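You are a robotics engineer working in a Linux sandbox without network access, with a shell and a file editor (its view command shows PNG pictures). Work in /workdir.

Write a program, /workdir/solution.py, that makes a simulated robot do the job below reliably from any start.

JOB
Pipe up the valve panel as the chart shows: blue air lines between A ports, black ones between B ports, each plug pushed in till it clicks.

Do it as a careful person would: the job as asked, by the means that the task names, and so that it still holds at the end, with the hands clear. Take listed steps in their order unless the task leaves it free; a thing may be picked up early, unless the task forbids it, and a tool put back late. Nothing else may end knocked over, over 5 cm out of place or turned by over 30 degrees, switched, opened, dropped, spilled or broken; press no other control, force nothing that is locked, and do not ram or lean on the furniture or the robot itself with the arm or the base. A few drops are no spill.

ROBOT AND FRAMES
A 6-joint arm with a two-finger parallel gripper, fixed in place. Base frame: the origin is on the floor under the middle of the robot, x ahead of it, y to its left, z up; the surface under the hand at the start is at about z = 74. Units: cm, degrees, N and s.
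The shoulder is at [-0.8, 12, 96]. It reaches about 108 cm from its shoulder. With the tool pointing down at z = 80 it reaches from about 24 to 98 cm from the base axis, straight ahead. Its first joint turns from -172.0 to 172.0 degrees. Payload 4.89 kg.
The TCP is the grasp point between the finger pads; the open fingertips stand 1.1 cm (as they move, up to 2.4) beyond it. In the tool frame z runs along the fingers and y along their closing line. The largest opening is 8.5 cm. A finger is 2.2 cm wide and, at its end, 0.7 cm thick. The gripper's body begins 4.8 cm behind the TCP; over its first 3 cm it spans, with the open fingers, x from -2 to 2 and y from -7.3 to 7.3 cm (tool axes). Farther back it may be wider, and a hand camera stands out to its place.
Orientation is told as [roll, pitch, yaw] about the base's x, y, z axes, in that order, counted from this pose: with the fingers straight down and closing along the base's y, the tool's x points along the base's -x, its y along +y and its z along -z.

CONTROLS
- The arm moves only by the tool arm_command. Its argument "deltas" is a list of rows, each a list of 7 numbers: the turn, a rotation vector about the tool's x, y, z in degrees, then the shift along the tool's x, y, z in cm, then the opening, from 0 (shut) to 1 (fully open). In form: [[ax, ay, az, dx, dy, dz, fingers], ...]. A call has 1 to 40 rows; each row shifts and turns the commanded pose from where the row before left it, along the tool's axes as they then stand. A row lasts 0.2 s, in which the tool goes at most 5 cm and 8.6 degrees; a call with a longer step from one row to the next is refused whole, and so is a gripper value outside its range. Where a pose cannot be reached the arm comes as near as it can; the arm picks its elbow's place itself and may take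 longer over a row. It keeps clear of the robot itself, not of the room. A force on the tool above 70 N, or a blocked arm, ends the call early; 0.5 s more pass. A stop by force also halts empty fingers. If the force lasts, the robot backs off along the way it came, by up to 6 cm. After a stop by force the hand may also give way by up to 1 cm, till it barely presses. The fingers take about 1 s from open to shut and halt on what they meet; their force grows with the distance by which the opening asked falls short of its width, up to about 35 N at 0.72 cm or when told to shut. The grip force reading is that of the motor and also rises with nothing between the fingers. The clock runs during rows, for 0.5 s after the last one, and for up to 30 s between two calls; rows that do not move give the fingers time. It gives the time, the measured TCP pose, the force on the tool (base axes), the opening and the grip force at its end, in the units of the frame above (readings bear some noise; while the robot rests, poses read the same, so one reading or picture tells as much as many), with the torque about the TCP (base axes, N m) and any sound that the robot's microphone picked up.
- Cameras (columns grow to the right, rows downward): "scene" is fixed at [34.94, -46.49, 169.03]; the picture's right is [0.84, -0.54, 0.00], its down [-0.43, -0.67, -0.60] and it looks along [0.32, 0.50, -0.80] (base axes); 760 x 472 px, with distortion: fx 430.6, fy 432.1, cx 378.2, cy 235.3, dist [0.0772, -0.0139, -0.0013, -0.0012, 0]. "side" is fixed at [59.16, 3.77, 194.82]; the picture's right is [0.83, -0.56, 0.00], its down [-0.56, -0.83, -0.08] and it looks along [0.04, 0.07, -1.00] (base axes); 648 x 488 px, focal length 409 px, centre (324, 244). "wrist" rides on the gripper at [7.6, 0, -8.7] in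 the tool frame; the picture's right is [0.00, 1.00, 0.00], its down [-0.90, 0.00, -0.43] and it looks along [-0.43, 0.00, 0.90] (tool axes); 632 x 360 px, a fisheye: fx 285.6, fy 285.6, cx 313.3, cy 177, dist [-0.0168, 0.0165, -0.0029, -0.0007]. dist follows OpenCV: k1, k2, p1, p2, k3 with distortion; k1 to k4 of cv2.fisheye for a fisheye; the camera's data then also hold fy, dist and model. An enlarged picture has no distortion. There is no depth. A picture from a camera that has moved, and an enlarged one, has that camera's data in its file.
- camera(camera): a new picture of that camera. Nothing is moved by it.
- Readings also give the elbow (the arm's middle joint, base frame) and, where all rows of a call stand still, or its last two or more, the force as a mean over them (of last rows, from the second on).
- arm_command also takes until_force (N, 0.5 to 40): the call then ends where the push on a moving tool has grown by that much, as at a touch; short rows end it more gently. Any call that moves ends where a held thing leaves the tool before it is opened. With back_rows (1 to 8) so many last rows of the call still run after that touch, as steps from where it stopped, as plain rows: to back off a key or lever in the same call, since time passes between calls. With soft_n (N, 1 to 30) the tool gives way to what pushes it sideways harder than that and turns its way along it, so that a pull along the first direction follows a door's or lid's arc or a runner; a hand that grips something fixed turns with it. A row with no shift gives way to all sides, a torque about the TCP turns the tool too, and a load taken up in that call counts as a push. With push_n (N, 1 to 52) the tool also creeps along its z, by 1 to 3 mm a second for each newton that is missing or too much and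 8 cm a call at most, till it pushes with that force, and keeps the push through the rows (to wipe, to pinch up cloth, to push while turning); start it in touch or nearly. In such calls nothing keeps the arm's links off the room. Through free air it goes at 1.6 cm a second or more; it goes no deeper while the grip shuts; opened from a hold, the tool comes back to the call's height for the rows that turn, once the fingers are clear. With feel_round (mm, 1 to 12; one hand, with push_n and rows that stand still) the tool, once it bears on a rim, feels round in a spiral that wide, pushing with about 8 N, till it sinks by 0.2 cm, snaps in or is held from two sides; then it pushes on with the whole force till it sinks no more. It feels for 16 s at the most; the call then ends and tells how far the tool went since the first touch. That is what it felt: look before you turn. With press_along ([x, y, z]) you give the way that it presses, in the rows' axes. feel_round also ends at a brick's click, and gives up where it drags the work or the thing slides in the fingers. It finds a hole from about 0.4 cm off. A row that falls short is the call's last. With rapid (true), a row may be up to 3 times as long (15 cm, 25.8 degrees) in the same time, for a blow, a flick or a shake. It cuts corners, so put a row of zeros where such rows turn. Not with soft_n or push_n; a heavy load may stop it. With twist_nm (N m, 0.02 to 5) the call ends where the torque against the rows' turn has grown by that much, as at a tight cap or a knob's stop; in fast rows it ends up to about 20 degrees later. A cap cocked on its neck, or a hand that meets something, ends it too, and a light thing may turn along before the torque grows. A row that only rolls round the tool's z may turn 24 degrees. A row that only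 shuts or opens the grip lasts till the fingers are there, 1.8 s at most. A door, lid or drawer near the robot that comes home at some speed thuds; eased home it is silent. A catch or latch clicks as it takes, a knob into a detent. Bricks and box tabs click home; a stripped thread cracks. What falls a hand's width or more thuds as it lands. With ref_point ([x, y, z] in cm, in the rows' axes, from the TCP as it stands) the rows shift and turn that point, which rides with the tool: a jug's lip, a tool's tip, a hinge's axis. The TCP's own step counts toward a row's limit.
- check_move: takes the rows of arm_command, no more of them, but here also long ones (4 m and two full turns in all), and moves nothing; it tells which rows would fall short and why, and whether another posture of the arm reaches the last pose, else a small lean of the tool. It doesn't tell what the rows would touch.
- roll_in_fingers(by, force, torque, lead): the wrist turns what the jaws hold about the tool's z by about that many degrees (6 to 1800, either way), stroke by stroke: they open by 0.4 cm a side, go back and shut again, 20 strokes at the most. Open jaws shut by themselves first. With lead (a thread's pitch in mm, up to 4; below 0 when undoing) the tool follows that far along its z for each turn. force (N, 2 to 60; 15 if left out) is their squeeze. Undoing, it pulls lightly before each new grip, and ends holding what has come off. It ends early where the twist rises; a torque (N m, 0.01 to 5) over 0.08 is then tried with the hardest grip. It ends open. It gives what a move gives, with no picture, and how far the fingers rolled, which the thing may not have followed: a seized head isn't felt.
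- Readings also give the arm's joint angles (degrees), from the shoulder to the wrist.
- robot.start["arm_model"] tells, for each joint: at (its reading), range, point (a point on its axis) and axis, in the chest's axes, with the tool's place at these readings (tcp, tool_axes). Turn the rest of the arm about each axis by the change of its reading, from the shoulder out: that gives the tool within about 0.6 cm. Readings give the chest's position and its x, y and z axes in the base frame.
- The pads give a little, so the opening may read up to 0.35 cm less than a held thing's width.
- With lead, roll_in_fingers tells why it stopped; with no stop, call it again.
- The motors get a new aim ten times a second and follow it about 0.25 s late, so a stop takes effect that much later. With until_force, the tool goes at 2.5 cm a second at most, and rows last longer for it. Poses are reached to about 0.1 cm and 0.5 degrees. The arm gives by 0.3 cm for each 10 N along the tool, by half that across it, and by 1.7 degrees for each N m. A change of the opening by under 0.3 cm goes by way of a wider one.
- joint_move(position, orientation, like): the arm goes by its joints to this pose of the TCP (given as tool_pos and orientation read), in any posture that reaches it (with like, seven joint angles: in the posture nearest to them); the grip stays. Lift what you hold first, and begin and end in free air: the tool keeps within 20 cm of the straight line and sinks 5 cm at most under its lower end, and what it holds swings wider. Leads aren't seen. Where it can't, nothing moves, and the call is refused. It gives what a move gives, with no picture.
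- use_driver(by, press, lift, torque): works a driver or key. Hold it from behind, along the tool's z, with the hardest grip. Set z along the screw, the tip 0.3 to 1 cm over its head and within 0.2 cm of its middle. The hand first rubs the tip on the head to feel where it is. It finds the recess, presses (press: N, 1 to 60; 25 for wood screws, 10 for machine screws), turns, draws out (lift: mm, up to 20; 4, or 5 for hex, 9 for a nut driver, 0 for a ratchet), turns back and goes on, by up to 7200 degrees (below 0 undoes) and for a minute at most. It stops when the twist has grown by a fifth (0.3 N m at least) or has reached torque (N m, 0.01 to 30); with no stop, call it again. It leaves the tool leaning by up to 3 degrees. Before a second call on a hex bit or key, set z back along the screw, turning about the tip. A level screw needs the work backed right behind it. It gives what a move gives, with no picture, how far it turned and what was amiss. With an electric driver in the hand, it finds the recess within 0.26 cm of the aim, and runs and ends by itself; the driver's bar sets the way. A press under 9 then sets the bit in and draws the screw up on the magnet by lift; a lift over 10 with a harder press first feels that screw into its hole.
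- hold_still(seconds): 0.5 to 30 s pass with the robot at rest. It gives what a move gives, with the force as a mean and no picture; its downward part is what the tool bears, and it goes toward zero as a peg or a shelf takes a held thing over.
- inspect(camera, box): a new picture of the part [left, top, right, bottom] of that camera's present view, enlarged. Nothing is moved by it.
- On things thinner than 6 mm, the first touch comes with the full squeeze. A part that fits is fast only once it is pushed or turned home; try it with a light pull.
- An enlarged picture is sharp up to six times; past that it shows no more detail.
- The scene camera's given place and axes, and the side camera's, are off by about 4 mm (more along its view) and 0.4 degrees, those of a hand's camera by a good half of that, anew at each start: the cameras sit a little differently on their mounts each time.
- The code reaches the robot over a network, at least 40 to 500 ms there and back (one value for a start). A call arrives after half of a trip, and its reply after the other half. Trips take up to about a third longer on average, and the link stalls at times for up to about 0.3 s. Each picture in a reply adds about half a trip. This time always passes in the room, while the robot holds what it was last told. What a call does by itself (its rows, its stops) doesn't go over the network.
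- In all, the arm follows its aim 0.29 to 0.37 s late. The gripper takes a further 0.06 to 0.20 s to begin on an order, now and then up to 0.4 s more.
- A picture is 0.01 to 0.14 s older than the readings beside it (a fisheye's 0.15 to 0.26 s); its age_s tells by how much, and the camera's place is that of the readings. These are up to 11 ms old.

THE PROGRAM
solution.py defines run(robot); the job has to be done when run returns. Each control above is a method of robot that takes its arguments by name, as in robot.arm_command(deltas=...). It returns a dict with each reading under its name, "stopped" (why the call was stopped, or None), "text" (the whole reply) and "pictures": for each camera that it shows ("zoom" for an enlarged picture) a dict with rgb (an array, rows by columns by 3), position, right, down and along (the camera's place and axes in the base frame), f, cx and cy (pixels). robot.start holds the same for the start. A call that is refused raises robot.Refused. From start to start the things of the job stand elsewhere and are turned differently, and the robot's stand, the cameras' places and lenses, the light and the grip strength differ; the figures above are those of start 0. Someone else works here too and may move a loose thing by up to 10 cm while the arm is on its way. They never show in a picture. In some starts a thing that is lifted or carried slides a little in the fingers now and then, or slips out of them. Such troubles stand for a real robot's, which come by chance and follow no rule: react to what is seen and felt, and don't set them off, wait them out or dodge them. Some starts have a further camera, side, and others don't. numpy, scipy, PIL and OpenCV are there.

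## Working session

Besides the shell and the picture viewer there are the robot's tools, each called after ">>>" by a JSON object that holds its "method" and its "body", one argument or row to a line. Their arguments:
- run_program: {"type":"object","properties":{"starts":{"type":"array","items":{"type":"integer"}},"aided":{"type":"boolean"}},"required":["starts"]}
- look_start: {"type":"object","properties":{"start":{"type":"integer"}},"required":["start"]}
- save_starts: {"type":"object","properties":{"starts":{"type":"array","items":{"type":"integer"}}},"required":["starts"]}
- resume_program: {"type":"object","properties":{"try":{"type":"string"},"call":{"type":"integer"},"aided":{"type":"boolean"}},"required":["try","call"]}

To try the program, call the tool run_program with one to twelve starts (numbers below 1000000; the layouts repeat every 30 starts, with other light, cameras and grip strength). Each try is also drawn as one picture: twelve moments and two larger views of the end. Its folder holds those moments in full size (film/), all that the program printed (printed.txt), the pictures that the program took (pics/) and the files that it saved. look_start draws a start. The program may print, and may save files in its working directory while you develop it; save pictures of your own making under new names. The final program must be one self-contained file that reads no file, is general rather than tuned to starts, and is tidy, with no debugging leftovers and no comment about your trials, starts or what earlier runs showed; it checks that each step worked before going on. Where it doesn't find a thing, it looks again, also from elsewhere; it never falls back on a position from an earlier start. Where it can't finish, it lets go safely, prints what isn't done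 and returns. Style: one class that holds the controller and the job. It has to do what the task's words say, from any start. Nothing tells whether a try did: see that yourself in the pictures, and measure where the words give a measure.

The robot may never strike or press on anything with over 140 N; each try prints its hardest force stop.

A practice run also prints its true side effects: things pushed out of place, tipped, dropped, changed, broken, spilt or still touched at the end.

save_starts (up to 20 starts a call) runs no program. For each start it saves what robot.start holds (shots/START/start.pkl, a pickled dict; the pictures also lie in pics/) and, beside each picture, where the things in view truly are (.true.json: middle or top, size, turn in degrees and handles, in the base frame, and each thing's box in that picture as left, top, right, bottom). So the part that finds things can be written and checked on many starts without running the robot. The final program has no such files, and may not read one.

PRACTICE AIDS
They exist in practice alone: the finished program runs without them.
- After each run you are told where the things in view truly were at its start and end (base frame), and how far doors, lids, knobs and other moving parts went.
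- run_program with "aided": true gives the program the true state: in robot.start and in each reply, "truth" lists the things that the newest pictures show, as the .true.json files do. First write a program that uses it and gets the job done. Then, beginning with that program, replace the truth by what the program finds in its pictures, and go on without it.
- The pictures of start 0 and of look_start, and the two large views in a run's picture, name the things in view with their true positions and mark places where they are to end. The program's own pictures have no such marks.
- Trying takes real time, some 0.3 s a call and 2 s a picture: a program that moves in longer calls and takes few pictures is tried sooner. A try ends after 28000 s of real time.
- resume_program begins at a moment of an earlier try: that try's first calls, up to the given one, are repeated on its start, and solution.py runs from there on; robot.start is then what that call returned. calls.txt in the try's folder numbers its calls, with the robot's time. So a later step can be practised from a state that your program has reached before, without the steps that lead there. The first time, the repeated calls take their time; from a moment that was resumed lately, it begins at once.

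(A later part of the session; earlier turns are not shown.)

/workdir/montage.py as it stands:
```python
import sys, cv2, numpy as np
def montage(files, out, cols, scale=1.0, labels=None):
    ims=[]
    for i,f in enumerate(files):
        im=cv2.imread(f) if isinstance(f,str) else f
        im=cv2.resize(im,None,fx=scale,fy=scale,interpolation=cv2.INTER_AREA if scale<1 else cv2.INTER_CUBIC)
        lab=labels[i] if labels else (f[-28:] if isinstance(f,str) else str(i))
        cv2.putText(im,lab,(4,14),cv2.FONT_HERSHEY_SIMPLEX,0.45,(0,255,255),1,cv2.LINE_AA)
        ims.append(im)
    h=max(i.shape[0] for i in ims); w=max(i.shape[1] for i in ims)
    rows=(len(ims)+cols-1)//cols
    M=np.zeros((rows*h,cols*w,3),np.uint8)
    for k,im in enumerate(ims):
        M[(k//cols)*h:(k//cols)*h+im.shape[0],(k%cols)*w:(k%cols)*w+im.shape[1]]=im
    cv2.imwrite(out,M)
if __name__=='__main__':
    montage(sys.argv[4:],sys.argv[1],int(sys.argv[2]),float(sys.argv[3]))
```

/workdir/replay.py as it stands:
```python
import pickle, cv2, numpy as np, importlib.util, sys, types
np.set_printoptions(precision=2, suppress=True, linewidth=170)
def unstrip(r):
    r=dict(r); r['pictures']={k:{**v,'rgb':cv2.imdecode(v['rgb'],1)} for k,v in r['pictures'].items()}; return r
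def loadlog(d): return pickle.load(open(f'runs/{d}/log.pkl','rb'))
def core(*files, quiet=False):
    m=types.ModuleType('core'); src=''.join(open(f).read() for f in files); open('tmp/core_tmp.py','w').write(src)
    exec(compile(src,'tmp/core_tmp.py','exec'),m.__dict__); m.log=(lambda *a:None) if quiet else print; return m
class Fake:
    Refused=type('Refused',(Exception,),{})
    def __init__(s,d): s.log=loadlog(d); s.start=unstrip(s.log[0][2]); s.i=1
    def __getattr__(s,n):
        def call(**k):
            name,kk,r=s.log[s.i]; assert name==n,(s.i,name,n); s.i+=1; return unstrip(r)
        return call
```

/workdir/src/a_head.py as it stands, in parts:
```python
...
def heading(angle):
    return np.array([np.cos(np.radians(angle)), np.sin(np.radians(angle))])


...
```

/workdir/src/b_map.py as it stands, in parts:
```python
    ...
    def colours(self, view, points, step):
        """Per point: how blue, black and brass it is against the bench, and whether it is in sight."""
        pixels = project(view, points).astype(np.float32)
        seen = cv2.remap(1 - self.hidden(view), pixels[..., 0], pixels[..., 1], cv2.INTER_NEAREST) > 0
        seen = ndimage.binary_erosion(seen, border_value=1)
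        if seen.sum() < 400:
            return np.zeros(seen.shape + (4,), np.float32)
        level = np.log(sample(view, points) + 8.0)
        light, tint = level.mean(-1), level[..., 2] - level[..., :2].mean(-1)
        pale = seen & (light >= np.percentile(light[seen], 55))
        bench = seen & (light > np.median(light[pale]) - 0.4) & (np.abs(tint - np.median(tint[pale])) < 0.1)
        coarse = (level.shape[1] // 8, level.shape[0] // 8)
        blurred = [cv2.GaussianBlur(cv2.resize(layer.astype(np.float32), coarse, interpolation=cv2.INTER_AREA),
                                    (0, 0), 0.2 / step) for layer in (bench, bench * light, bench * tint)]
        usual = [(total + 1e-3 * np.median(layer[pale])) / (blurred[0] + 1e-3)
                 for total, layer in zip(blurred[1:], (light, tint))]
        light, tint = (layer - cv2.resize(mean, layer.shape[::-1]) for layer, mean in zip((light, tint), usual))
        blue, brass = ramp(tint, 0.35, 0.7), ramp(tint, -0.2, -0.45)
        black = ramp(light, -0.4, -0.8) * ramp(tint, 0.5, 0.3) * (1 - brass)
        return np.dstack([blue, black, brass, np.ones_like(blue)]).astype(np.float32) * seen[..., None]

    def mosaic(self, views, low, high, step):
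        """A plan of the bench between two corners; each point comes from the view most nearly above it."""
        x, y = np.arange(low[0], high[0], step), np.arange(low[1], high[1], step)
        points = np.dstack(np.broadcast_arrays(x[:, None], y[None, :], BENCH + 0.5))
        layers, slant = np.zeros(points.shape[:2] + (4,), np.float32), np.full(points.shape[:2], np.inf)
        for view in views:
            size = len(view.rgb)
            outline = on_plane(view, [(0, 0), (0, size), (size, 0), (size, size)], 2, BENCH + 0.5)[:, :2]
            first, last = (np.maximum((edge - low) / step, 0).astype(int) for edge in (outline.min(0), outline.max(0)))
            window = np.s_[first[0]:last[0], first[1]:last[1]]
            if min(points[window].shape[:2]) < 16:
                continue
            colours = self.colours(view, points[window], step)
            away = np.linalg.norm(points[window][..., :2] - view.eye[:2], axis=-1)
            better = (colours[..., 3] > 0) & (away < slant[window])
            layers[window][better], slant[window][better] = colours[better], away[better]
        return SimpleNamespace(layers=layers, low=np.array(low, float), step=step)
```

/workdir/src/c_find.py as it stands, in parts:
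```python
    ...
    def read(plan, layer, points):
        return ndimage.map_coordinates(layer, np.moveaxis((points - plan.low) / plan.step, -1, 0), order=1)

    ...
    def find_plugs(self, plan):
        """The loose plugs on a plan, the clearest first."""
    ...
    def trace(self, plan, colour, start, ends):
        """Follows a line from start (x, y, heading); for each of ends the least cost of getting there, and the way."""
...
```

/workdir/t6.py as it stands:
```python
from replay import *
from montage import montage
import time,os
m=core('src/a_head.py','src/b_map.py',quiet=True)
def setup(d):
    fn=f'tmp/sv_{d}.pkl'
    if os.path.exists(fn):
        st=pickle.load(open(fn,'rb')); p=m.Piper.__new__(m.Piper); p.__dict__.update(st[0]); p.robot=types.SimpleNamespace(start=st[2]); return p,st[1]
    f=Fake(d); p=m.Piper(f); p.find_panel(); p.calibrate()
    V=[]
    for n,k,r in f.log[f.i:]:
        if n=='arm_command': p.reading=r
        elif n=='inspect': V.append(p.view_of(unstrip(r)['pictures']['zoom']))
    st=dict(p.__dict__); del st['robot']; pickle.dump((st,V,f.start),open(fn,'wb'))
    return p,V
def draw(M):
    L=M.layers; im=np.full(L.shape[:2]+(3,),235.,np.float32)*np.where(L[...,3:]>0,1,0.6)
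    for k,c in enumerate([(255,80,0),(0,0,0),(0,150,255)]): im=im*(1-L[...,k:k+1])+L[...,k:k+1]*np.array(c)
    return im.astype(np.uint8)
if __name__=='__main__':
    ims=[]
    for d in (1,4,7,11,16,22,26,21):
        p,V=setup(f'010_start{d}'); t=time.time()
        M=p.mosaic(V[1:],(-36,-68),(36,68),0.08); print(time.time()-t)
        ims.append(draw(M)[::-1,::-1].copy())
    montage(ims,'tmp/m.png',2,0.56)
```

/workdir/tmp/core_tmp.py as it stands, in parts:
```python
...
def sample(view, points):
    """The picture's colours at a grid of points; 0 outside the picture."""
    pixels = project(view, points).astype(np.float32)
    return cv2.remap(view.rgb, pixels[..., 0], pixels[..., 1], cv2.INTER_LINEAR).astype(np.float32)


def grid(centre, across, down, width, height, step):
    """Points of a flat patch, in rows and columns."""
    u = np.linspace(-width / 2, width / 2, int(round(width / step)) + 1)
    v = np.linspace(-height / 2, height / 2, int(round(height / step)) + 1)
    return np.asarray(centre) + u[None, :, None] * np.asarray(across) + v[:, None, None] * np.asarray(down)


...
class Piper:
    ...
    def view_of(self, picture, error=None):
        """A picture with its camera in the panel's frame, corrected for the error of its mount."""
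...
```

```bash
cd /workdir && cat t11.py t12.py; ls runs/011_start16 runs/011_start16/pics | head -80; cat runs/011_start16/log.txt | cut -c1-220 | head -70
```

```text
from replay import *
from montage import montage
import re
m=core('tmp/sol011.py',quiet=True); m.dump=lambda *a:None
out=[]
for d in ('011_start4','011_start11','011_start16'):
    f=Fake(d); p=m.Piper(f); p.find_panel(); p.calibrate()
    T=open(f'runs/{d}/log.txt').read().split('\n')
    L=f.log; cur=None
    for line in T:
        g=re.match(r'\[(\d+) ',line)
        if not g: continue
        i=int(g.group(1))
        if ' pick ' in line:
            a=re.search(r'at=array\(\[(.*?),(.*?)\]\), heading=np.float64\((.*?)\)',line); cur=dict(run=d,at=np.array([float(a[1]),float(a[2])]),h=float(a[3]),colour=int(re.search('colour=(\d)',line)[1]),close=i); out.append(cur)
            p.reading=L[i-1][2]; cur['closeview']=p.view_of(unstrip(L[i][2])['pictures']['zoom'])
        if ' shut ' in line:
            p.reading=L[i][2]; cur['shut']=(p.measured(),p.view_of(unstrip(L[i+1][2])['pictures']['zoom'])); cur['w']=p.reading['gripper_width']
        if ' pre ' in line:
            j=max(k for k in range(i) if L[k][0]=='inspect'); p.reading=L[j-1][2]; cur['pre']=(p.measured(),p.view_of(unstrip(L[j][2])['pictures']['zoom'])); cur['port']=int(line.split()[3])
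        if ' push ' in line: cur['snap']='snap' in line
        if ' pull ' in line: p.reading=L[i+2][2]; cur['seat']=p.measured()[0]
    st=dict(p.__dict__); del st['robot']
    for c in out: c.setdefault('st',st)
pickle.dump(out,open('tmp/holds.pkl','wb'))
ims=[]
for c in out:
    (pos,ax),v=c['shut']; z0=pos[2]-74.6
    tip=ax.T@(np.r_[c['at']+2.3*m.heading(c['h']),74.6]-pos)
    row=[]
    for key in ('shut','pre'):
        (pos,ax),v=c[key]
        P=m.grid((tip[0]+2.3,0,z0),(0,1,0),(-1,0,0),2.0,7.6,0.025); row.append(m.sample(v,pos+P@ax.T))
    ims.append(np.hstack(row).astype(np.uint8)[...,::-1].copy())
    print(len(ims)-1,c['run'][-2:],c['colour'],c['w'],c['snap'],tip,'seat tip',np.array([-(1.2-c['seat'][0]),c['seat'][1]-m.PORT_Y[c['port']],c['seat'][2]-77.55]))
montage(ims,'tmp/m.png',11,1.1)
from replay import *
from scipy import ndimage
m=core('tmp/sol011.py',quiet=True)
out=pickle.load(open('tmp/holds.pkl','rb'))
def feats(v,pos,ax,mid):
    step=0.02
    P=m.grid(mid,(0,1,0),(-1,0,0),1.2,8.0,step); im=m.sample(v,pos+P@ax.T)
    a=np.linspace(-4,4,len(im)); y=np.abs(np.linspace(-.6,.6,im.shape[1]))
    slope=lambda layer,cols: ndimage.gaussian_filter1d(layer[:,cols].mean(1),0.05/step,order=1)*0.05/step*2.5
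    tint=slope(m.blueness(im),y<0.15); light=slope(np.log(im.mean(-1)+10),(y>0.44)&(y<0.58))
    def peak(s,lo,hi):
        k=np.argmax(np.where((a>lo)&(a<hi),s,-9)); return a[k],s[k]
    front,s1=peak(-tint,0.7,2.8); tip,s2=peak(tint,front+0.5,front+1.7); rear,s3=peak(-light,front-4.2,front-2.6)
    return np.array([rear,front,tip]),np.array([s3,s1,s2])
for i,c in enumerate(out):
    (pos,ax),v=c['shut']; z0=pos[2]-74.6
    tip=ax.T@(np.r_[c['at']+2.3*m.heading(c['h']),74.6]-pos); mid=(tip[0]+2.3,0,z0)
    r=[feats(c[k][1],*c[k][0],mid) for k in ('shut','pre')]
    seat=np.array([-(1.2-c['seat'][0]),c['seat'][2]-77.55])
    print(i,c['colour'],c['w'],'' if c['snap'] else 'FAIL',*r[0],*r[1],'len %.2f'%(r[0][0][2]-r[0][0][0]),'true dx,dz',np.array([tip[0]-seat[0],z0-seat[1]]))
runs/011_start16:
calls.txt
close_0025.png
close_0053.png
close_0079.png
close_0110.png
close_0135.png
close_0166.png
close_0195.png
close_0224.png
close_0249.png
close_0278.png
close_0304.png
close_0336.png
film
film.png
log.pkl
log.txt
pics
plan_0023.png
plan_0051.png
plan_0077.png
plan_0108.png
plan_0133.png
plan_0164.png
plan_0189.png
plan_0193.png
plan_0222.png
plan_0247.png
plan_0276.png
plan_0302.png
plan_0334.png
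plan_0359.png
plan_0363.png
printed.txt
solution.py

runs/011_start16/pics:
000_scene.json
000_scene.png
000_side.json
000_side.png
000_wrist.json
000_wrist.png
003_wrist.json
003_wrist.png
006_wrist.json
006_wrist.png
008_zoom.json
008_zoom.png
010_zoom.json
010_zoom.png
013_zoom.json
013_zoom.png
015_zoom.json
015_zoom.png
018_zoom.json
018_zoom.png
020_zoom.json
020_zoom.png
023_zoom.json
023_zoom.png
025_zoom.json
025_zoom.png
028_zoom.json
028_zoom.png
031_zoom.json
031_zoom.png
037_zoom.json
037_zoom.png
041_scene.json
041_scene.png
043_scene.json
043_scene.png
048_zoom.json
048_zoom.png
051_zoom.json
051_zoom.png
060_zoom.json
060_zoom.png
[3 0] match 0 -15 0.0 None
[5 0] match 35 -15 12.0 (array([44.38, 43.93]), np.float64(44.690988554208246))
[17 0] calib 29 0.00479682719850899 [44.19 44.16  0.01] 44.92074512520828 [ 0.08  0.05 -0.1  -0.04  0.03  0.17]
[23 0]    no room namespace(colour=0, at=array([ 8.54, 31.14]), heading=np.float64(6.0), fit=np.float32(0.9687154)) -0.9034337802023749
[23 0]    no room namespace(colour=0, at=array([15.58, 51.56]), heading=np.float64(23.0), fit=np.float32(0.8922041)) -10.0
[23 0] options [(np.float64(1.1), 1, array([ 8.52, 37.09])), (np.float64(0.9), 0, array([10.72, 45.83])), (np.float64(1.2), 0, array([14.62, 35.4 ])), (np.float64(2.0), 1, array([ 1.44, 36.3 ]))]
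[25 0] pick namespace(colour=0, at=array([10.66, 45.78]), heading=np.float64(23.0), fit=np.float32(1.0)) 0.0 0.0 [10.01 45.5  76.5  23.    0.  ]
[29 44]   shut 1.41 [10.01 45.48 76.47] [-0.    0.07  0.05]
[32 49]   top [ -2.  44. 122.   0.   0.] [ -1.91  44.11 121.89] 1.37
[41 63]   pre 4 [-1.81  5.4  79.42  0.    0.  ] [-3.39  5.36 79.37] 1.37
[43 67]   push ['snap'] [-1.7   5.42 79.4 ] [-12.8   -0.37   3.8 ] False
[44 68]   pull [-1.71  5.42 79.38] [-4.82  0.59  1.18]
[51 0] mate 4 [namespace(colour=0, at=array([-15.9 ,  34.35]), heading=np.float64(86.0), fit=np.float32(0.8861102)), namespace(colour=0, at=array([ 8.81, 31.09]), heading=np.float64(7.0), fit=np.float32(0.70179015))] [np
[53 0] pick namespace(colour=0, at=array([-16.01,  34.23]), heading=np.float64(85.0), fit=np.float32(1.0)) 0.0 0.0 [-16.07  33.53  76.5   85.     0.  ]
[59 94]   shut 1.39 [-16.01  33.52  76.55] [-0.1   0.07  0.14]
[67 105]   pre 0 [-1.81 22.9  79.49  0.    0.  ] [-3.4  22.85 79.61] 1.39
[69 109]   push ['snap'] [-1.82 22.92 79.55] [-0.92 -0.21 -1.7 ] True
[70 111]   pull [-1.86 22.92 79.51] [ 6.02  1.16 -2.73]
[77 0]    no room namespace(colour=0, at=array([ 8.55, 31.07]), heading=np.float64(6.0), fit=np.float32(0.9720607)) -0.9789694944880813
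[77 0] options [(np.float64(1.1), 1, array([ 8.5 , 36.99])), (np.float64(1.2), 0, array([14.62, 35.33])), (np.float64(1.9), 1, array([ 1.46, 36.26]))]
[79 0] pick namespace(colour=1, at=array([ 8.51, 37.  ]), heading=np.float64(5.0), fit=np.float32(0.9859762)) 0.038492396 0.0 [ 7.81 36.94 76.75  5.    0.  ]
[84 134]   shut 1.39 [ 7.75 36.93 76.7 ] [ 0.01 -0.09  0.05]
[87 139]   top [  2.    36.55 122.     0.     0.  ] [  2.    36.55 121.96] 1.39
[98 155]   pre 5 [-1.87  1.6  79.65  0.    0.  ] [-3.43  1.62 79.57] 1.39
[100 160]   push ['snap'] [-1.72  1.66 79.71] [-1.41 -0.43 -0.3 ] True
[101 161]   pull [-1.76  1.66 79.67] [ 6.19 -1.67  0.17]
[108 0] mate 5 [namespace(colour=1, at=array([-21.78,  25.37]), heading=np.float64(84.0), fit=np.float32(0.95730674)), namespace(colour=1, at=array([  6.5 , -29.58]), heading=np.float64(-12.0), fit=np.float32(0.8069987))
[110 0] pick namespace(colour=1, at=array([-21.85,  25.28]), heading=np.float64(83.0), fit=np.float32(0.99376494)) 0.0 0.0 [-21.94  24.59  76.5   83.     0.  ]
[115 185]   shut 1.42 [-21.93  24.57  76.45] [-0.07  0.1   0.86]
[123 196]   pre 1 [-1.82 19.1  79.39  0.    0.  ] [-3.5  19.11 79.4 ] 1.42
[125 200]   push ['snap'] [-1.86 19.11 79.43] [-1.48 -0.21 -0.9 ] True
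[126 202]   pull [-1.89 19.1  79.41] [ 4.67  3.07 -1.46]
[133 0]    no room namespace(colour=0, at=array([ 8.54, 31.06]), heading=np.float64(6.0), fit=np.float32(0.9685945)) -0.9812729274891843
[133 0] options [(np.float64(1.2), 0, array([14.63, 35.32]))]
[135 0] pick namespace(colour=0, at=array([14.48, 35.39]), heading=np.float64(7.0), fit=np.float32(1.0)) 0.0 0.0 [13.79 35.31 76.5   7.    0.  ]
[141 225]   shut 1.4 [13.8  35.3  76.51] [ 0.01  0.09 -0.04]
[144 231]   top [  4.    35.35 122.     0.     0.  ] [  4.12  35.28 121.95] 1.4
[154 246]   pre 8 [ -1.79 -10.    79.47   0.     0.  ] [-3.35 -9.96 79.44] 1.4
[156 251]   push ['snap'] [-1.71 -9.96 79.5 ] [-2.33 -0.22  2.6 ] True
[157 252]   pull [-1.74 -9.96 79.48] [6.09 0.1  1.21]
[164 0] mate 8 [namespace(colour=0, at=array([-18.66,  17.35]), heading=np.float64(74.0), fit=np.float32(0.9846819))] [np.float64(16.372982336862282)]
[166 0] pick namespace(colour=0, at=array([-18.74,  17.34]), heading=np.float64(74.0), fit=np.float32(0.99999356)) 0.09275351 0.0 [-18.94  16.67  76.75  74.     0.  ]
[172 276]   shut 1.4 [-18.9   16.65  76.76] [ 2.43 -0.38  3.07]
[179 285]   pre 2 [-1.82 14.5  79.7   0.    0.  ] [-3.39 14.56 79.72] 1.4
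[181 289]   push ['snap'] [-1.7  14.54 79.67] [-1.13 -0.43 -0.9 ] True
[182 291]   pull [-1.73 14.52 79.65] [ 3.66 -0.97 -3.78]
[189 0] options []
[193 0]    no room namespace(colour=1, at=array([  6.25, -29.45]), heading=np.float64(-11.0), fit=np.float32(0.9192963)) -2.586120136240568
[193 0]    no room namespace(colour=1, at=array([ -0.54, -31.96]), heading=np.float64(-3.0), fit=np.float32(0.90032965)) 0.17156008503208797
[193 0] options [(np.float64(11.3), 0, array([ -1.6 , -37.61])), (np.float64(3.3), 0, array([  5.44, -37.3 ])), (np.float64(0.8), 1, array([ 13.49, -45.46])), (np.float64(0.5), 1, array([  6.18, -46.74]))]
[195 0] pick namespace(colour=1, at=array([  6.14, -46.71]), heading=np.float64(-19.0), fit=np.float32(0.9183789)) 4.1245805e-08 0.0 [  5.47 -46.48  76.5  -19.     0.  ]
[201 326]   shut 1.42 [  5.47 -46.49  76.44] [-0.11  0.01  0.07]
[204 331]   top [  2.   -45.99 122.     0.     0.  ] [  1.9  -45.94 122.23] 1.42
[212 344]   pre 7 [-1.8 -6.1 79.4  0.   0. ] [-3.44 -6.14 79.39] 1.42
[214 348]   push ['snap'] [-1.7  -6.07 79.45] [-16.26  -0.02   3.9 ] False
[215 349]   pull [-1.7  -6.07 79.44] [-8.24 -0.83  1.2 ]
[222 0] mate 7 [namespace(colour=1, at=array([ -9.84, -35.53]), heading=np.float64(-83.0), fit=np.float32(0.83454907)), namespace(colour=1, at=array([  6.48, -29.5 ]), heading=np.float64(-12.0), fit=np.float32(0.79923904
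[224 0] pick namespace(colour=1, at=array([ -9.81, -35.37]), heading=np.float64(-82.0), fit=np.float32(0.97626275)) 0.08976011 0.0 [ -9.9  -34.68  76.75 -82.     0.  ]
[230 375]   shut 1.24 [ -9.84 -34.63  76.79] [0.57 0.09 1.79]
[237 385]   pre 11 [ -1.84 -22.9   79.75   0.     0.  ] [ -3.45 -22.9   79.79] 1.24
[239 389]   push ['snap'] [ -1.75 -22.91  79.66] [-0.35 -0.78 -3.4 ] True
[240 390]   pull [ -1.78 -22.91  79.63] [ 6.41 -0.01 -7.85]
[247 0]    no room namespace(colour=1, at=array([  6.28, -29.45]), heading=np.float64(-10.0), fit=np.float32(0.92136794)) -2.591932571103784
[247 0]    no room namespace(colour=1, at=array([ -0.52, -31.97]), heading=np.float64(-3.0), fit=np.float32(0.8953304)) 0.17126673139501802
[247 0] options [(np.float64(8.3), 0, array([  5.45, -37.3 ])), (np.float64(8.9), 0, array([ -3.01, -38.19]))]
[249 0] pick namespace(colour=0, at=array([  5.44, -37.3 ]), heading=np.float64(-31.0), fit=np.float32(1.0)) 0.0 0.0 [  4.84 -36.94  76.5  -31.     0.  ]
[254 414]   shut 1.4 [  4.82 -36.9   76.61] [0.07 0.16 0.43]
[257 419]   top [  4.   -36.95 122.     0.     0.  ] [  3.84 -37.06 122.11] 1.4
[266 433]   pre 6 [-1.82 -2.3  79.58  0.    0.  ] [-3.39 -2.25 79.61] 1.4
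[268 437]   push ['snap'] [-1.67 -2.26 79.65] [-15.2    1.46   0.5 ] False
```

View /workdir/start0/pics/000_scene.png

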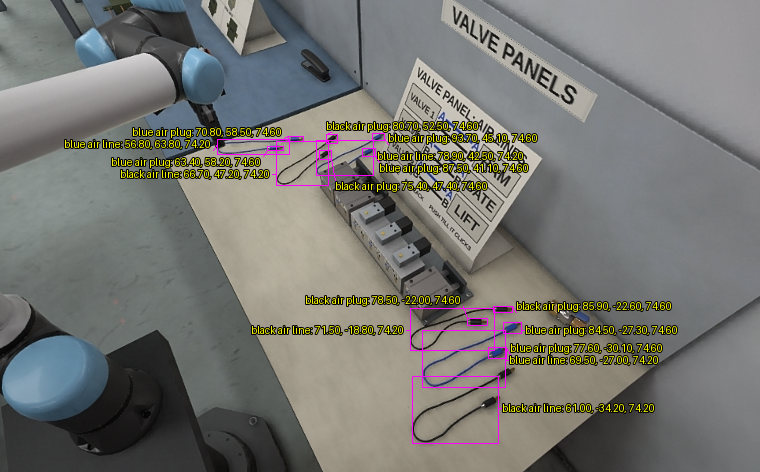

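```bash
cd /workdir && python3 t7.py 2>&1 | tail -30
```

```text
1 11 [0.97 0.95 0.95 0.93 0.91 0.89 0.88 0.87 0.84 0.84 0.8 ]
   10 1 [ 19.01 -24.21] 2 -> 7 [1921.92 2084.19] 13.5
t 0.8976984024047852 7.552833080291748
4 12 [0.97 0.97 0.96 0.94 0.94 0.94 0.93 0.93 0.9  0.9  0.88 0.88]
t 0.9128849506378174 7.814043283462524
7 11 [0.99 0.98 0.94 0.93 0.93 0.92 0.92 0.91 0.9  0.88 0.87]
   2 1 [20.58 40.62] 1 -> 10 [   12.17 16205.2 ] 39.0
   8 0 [ 20.69 -30.18] 17 -> 7 [12323.07 12327.97] 36.5
   10 1 [14.04 37.09] 0 -> 2 [   12.32 16934.66] 39.0
t 0.912590503692627 7.603790283203125
11 12 [1.   0.99 0.98 0.98 0.95 0.94 0.93 0.93 0.89 0.89 0.86 0.86]
t 0.8544039726257324 6.906352758407593
16 12 [0.99 0.98 0.96 0.95 0.95 0.94 0.92 0.9  0.9  0.88 0.87 0.87]
t 0.8985884189605713 8.293551206588745
22 12 [0.97 0.97 0.97 0.97 0.96 0.95 0.93 0.91 0.89 0.85 0.81 0.75]
t 0.8392207622528076 8.848546504974365
26 12 [0.99 0.99 0.98 0.97 0.97 0.94 0.92 0.92 0.92 0.89 0.85 0.85]
   10 1 [ 18.89 -29.83] -23 -> 11 [ 975.28 2035.98] 22.0
   11 1 [ 26.45 -29.52] -23 -> 10 [ 841.43 1829.79] 17.5
t 0.9568071365356445 7.951058864593506
21 12 [0.99 0.99 0.99 0.97 0.97 0.95 0.92 0.9  0.89 0.89 0.88 0.85]
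t 0.90799880027771 7.855055332183838
```

View /workdir/tmp/m.png

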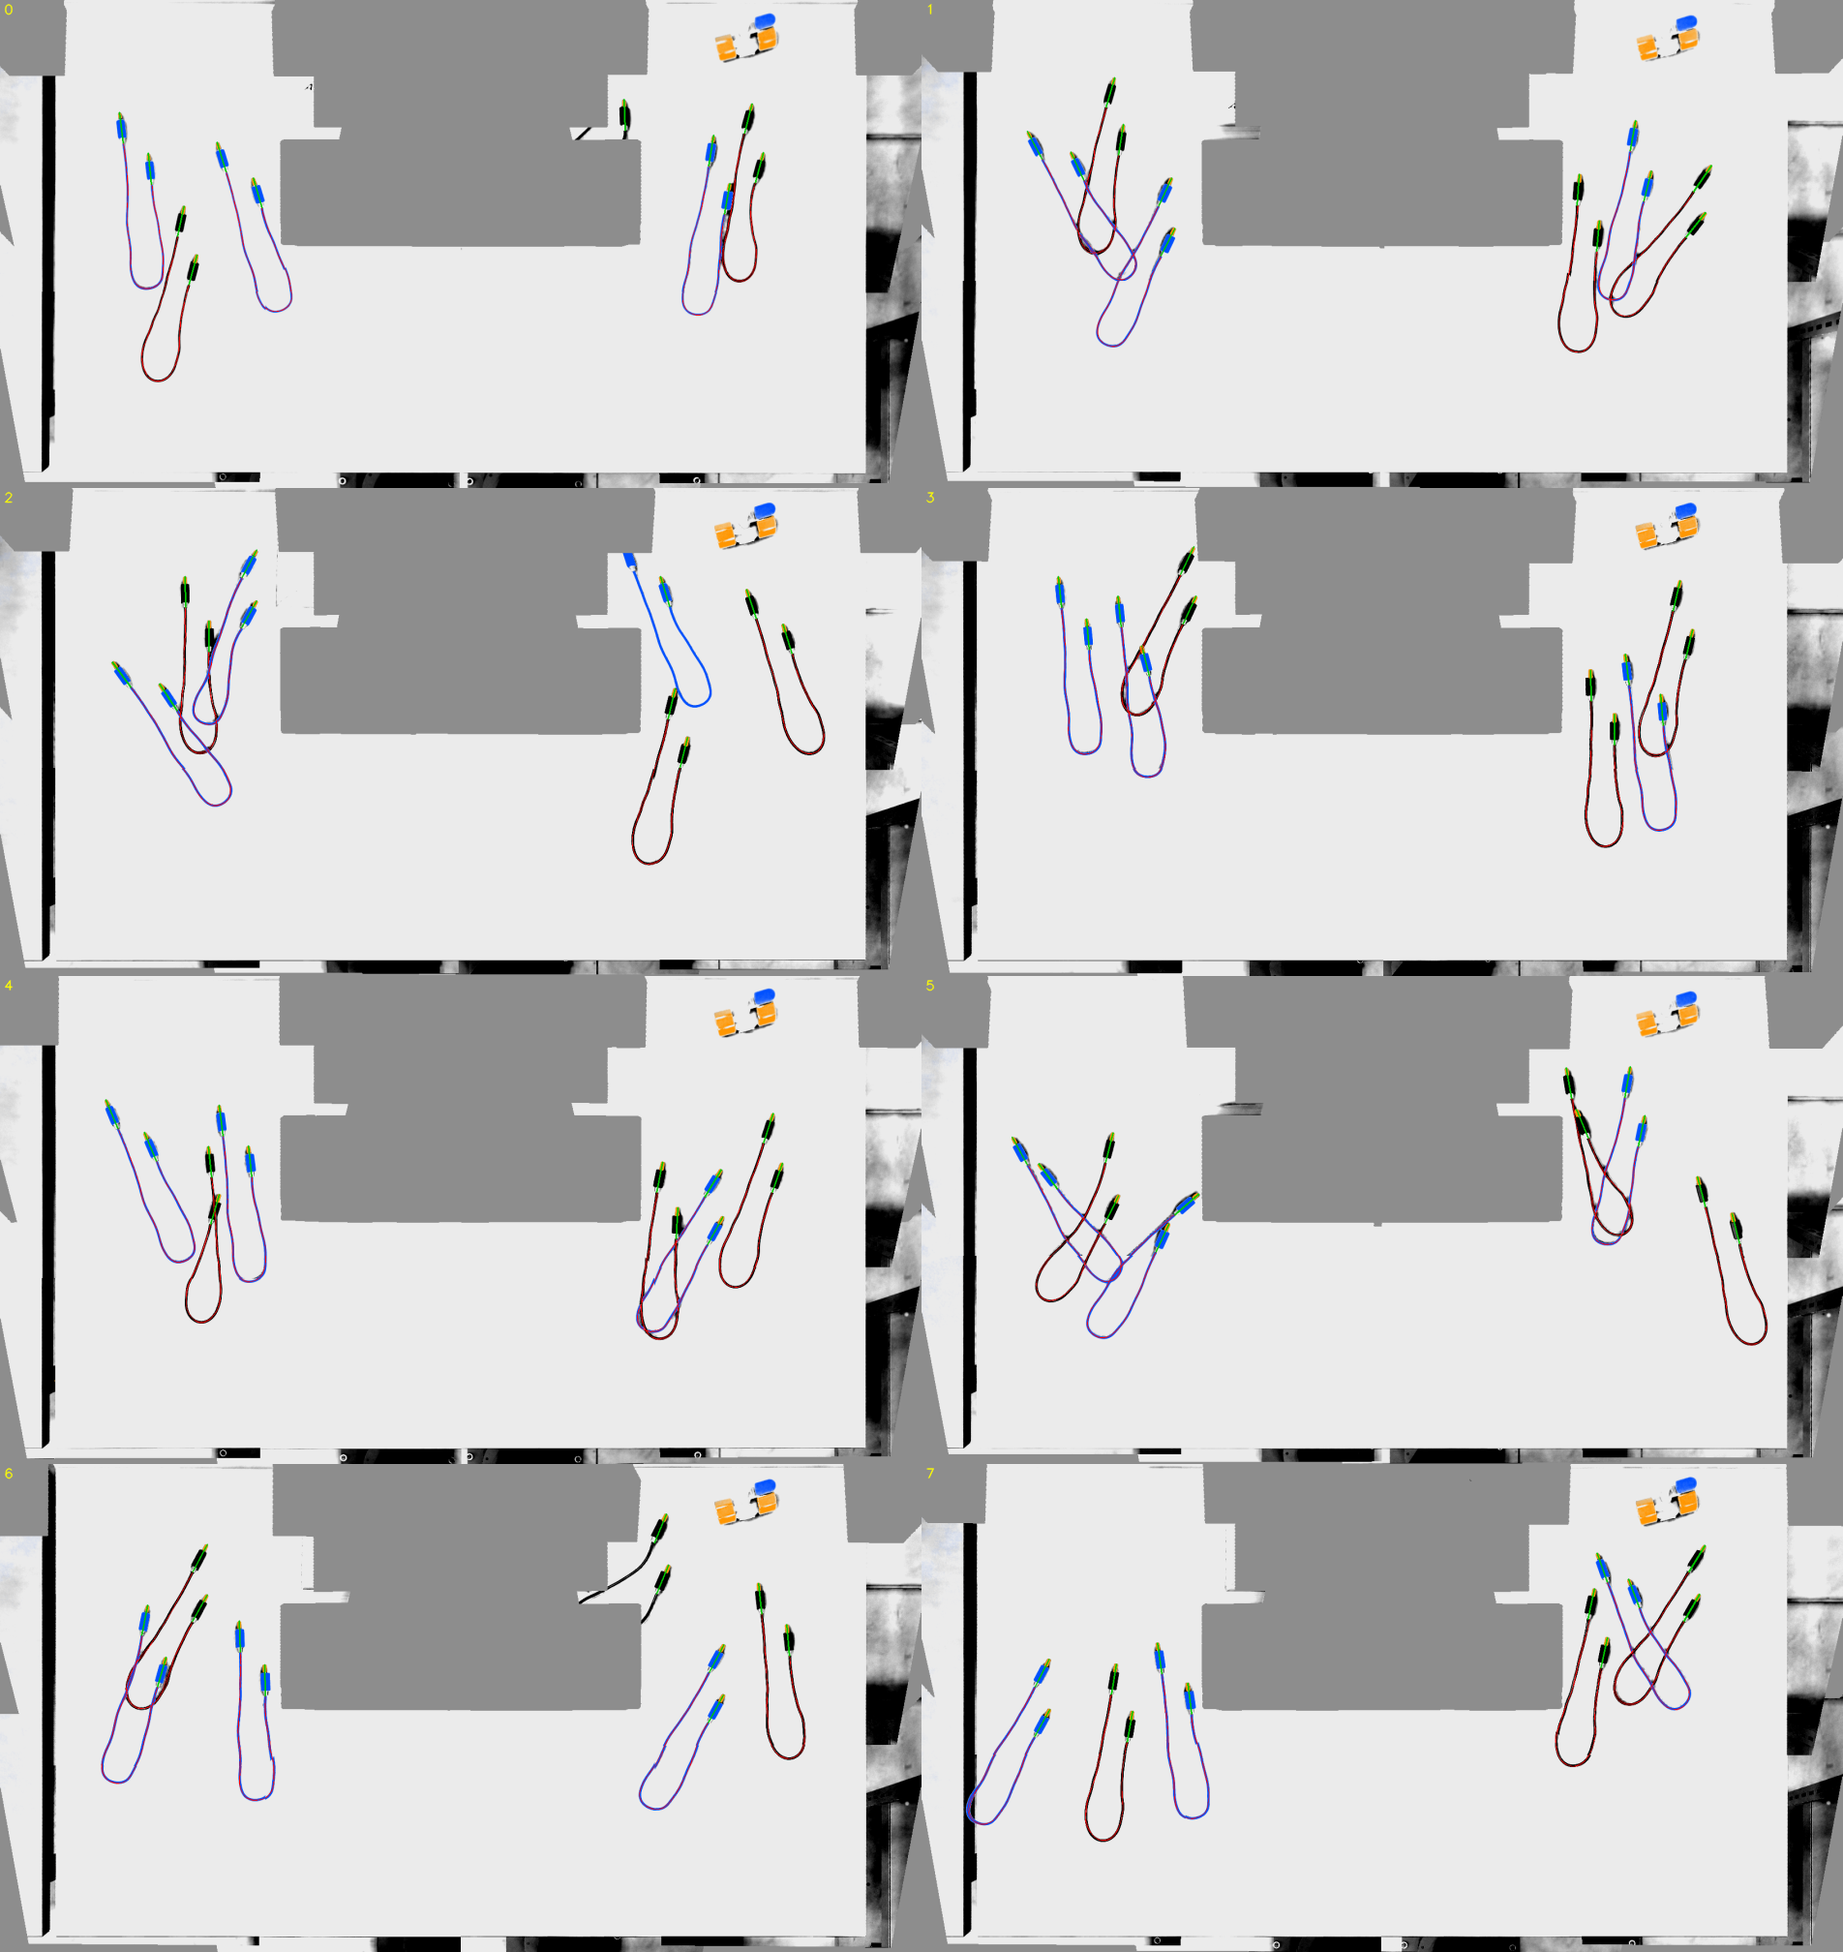

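View /workdir/runs/011_start16/film.png

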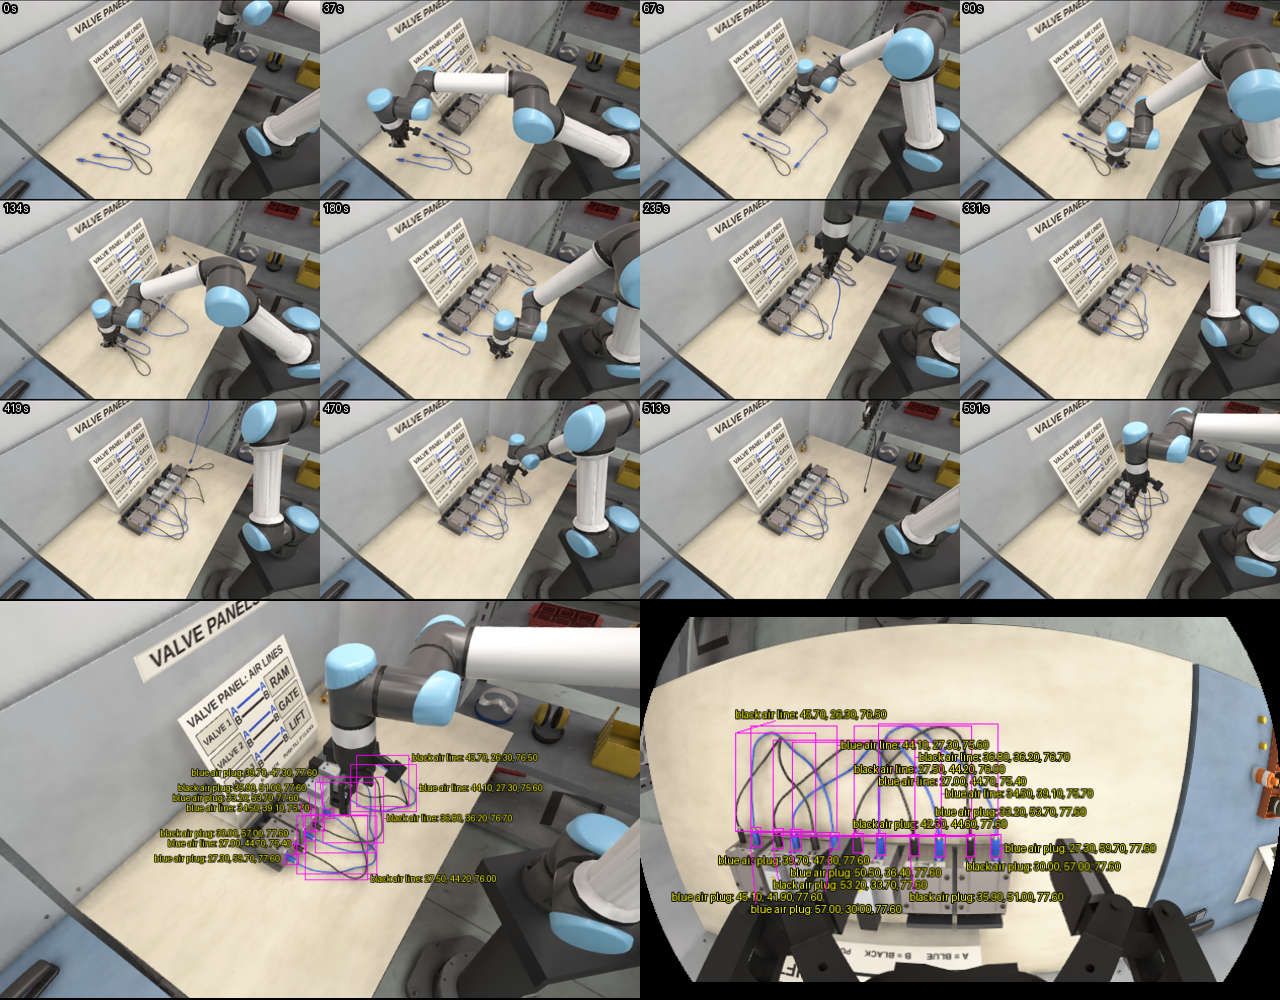

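```bash
cd /workdir && cat > t13.py <<'EOF'
from replay import *
from montage import montage
import t6
m=t6.m
foot=np.array([17.7,0,80.6]); up=np.array([11.1,0,27.8]); up/=np.linalg.norm(up)
ims=[]
for d in (4,16):
    p,V=t6.setup(f'010_start{d}')
    L=loadlog(f'010_start{d}')
    Z=[p.view_of(unstrip(r)['pictures']['zoom']) for n,k,r in L if n=='inspect'][:2]
    im=m.sample(V[0],m.grid(foot+up*14,(0,-1,0),-up,54,32,0.06))
    rows=[im]
    for v in Z:
        rows.append(m.sample(v,m.grid((0,0,79.5),(0,-1,0),(0,0,-1),54,6,0.06)))
    ims.append(np.vstack(rows).astype(np.uint8)[...,::-1].copy())
montage(ims,'tmp/m.png',2,1.0)
EOF
python3 t13.py
```

```text
(no output)
```

View /workdir/tmp/m.png

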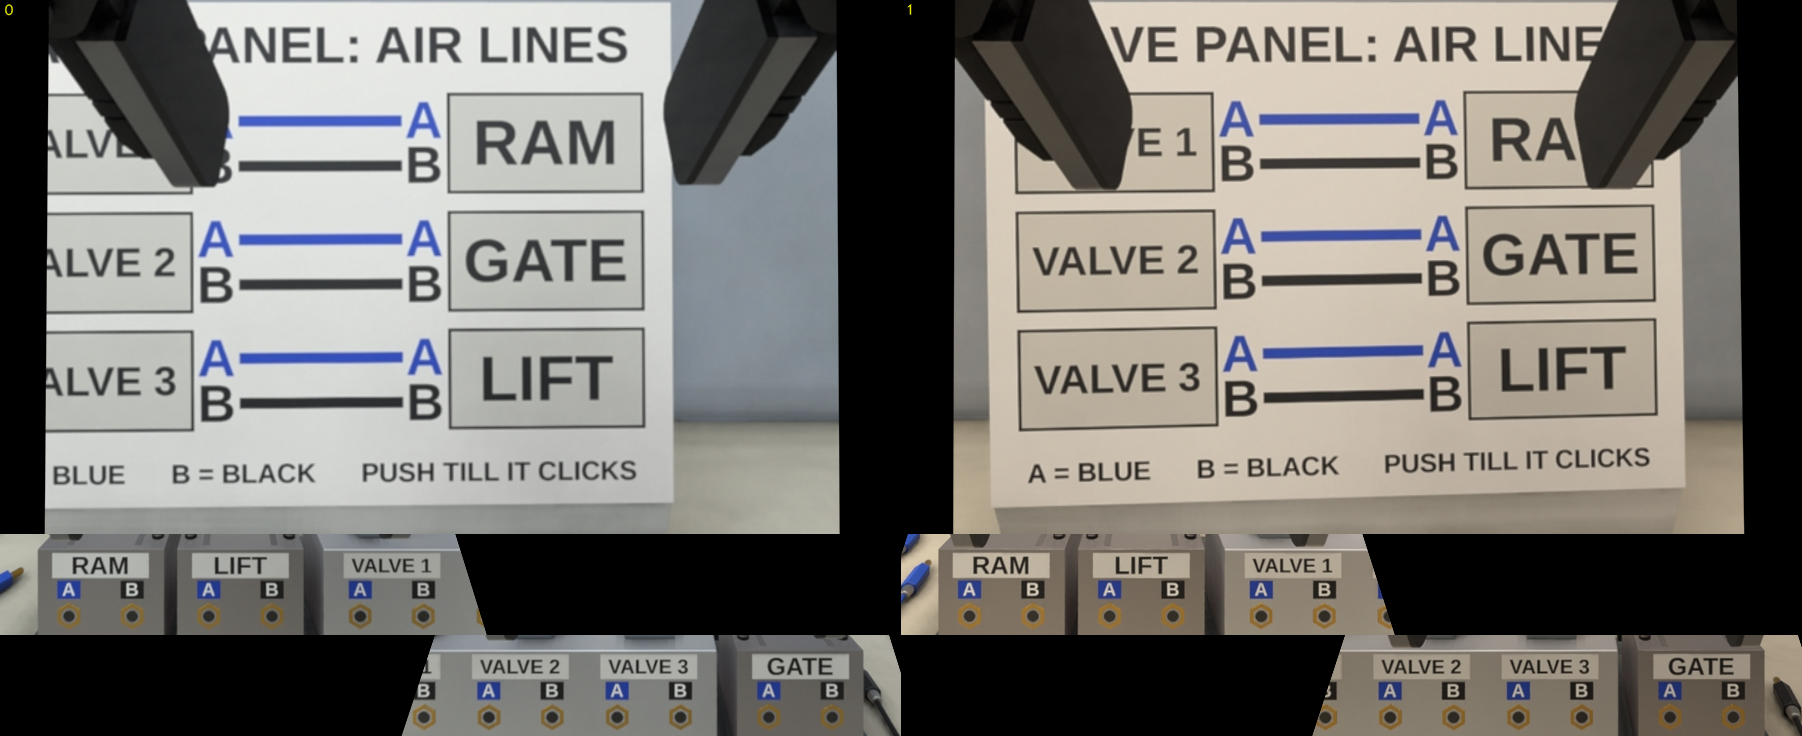

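```bash
cd /workdir && python3 - <<'EOF'
s=open('src/b_map.py').read()
s=s.replace('''            return np.zeros(seen.shape + (4,), np.float32)''','''            return np.zeros(seen.shape + (5,), np.float32)''')
s=s.replace('''        return np.dstack([blue, black, brass, np.ones_like(blue)]).astype(np.float32) * seen[..., None]''','''        glow = np.exp(light) * np.maximum(tint, 0)
        return np.dstack([blue, black, brass, np.ones_like(blue), glow]).astype(np.float32) * seen[..., None]''')
s=s.replace("np.zeros(points.shape[:2] + (4,), np.float32)","np.zeros(points.shape[:2] + (5,), np.float32)")
open('src/b_map.py','w').write(s)
EOF
cat > t14.py <<'EOF'
from replay import *
from montage import montage
import t6
from scipy import ndimage
from scipy.spatial.distance import cdist
m=core('src/a_head.py','src/b_map.py','src/c_find.py',quiet=True)
ims=[];labs=[]
def fine(w):
    s=np.r_[0,np.cumsum(np.linalg.norm(np.diff(w,axis=0),axis=1))]; t=np.arange(0,s[-1],0.1)
    return np.stack([np.interp(t,s,w[:,0]),np.interp(t,s,w[:,1])],1)
for d in (1,4,7,11,16,22,26,21):
    p,V=t6.setup(f'010_start{d}'); p.__class__=m.Piper
    M=p.mosaic(V[1:],(-36,-68),(36,68),0.08); P=p.find_plugs(M)
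    ends=[np.r_[q.at-2.3*m.heading(q.heading),q.heading+180] for q in P]
    lines=[];used=set()
    for i,q in enumerate(P):
        if i in used: continue
        J=[j for j,o in enumerate(P) if o.colour==q.colour and j!=i and j not in used]
        if not J: continue
        R=p.trace(M,q.colour,ends[i],[ends[j] for j in J]); k=np.argmin([r[0] for r in R])
        if R[k][0]<40:
            used|={i,J[k]}; o=P[J[k]]
            lines.append((q.colour,fine(np.vstack([q.at+1.0*m.heading(q.heading),R[k][1],o.at+1.0*m.heading(o.heading)]))))
    glow=ndimage.maximum_filter(M.layers[...,4],3)
    for a,(c,w) in enumerate(lines):
        if c: continue
        g=p.read(M,glow,w); g/=np.median(g)
        for b,(c2,w2) in enumerate(lines):
            if b==a: continue
            lab,n=ndimage.label(cdist(w,w2).min(1)<0.3)
            for k in range(1,n+1):
                idx=np.nonzero(lab==k)[0]; pt=w[idx[np.argmin(g[idx])]]
                v=min(V[1:],key=lambda v:np.linalg.norm(v.eye[:2]-pt))
                ims.append(m.sample(v,m.grid((*pt,74.5),(0,-1,0),(-1,0,0),4,4,0.025)).astype(np.uint8)[...,::-1].copy()); labs.append(f'{d} {a}-{b} {g[idx].min():.2f}')
montage(ims,'tmp/m.png',11,1.0,labs)
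EOF
python3 t14.py
```

```text
(no output)
```

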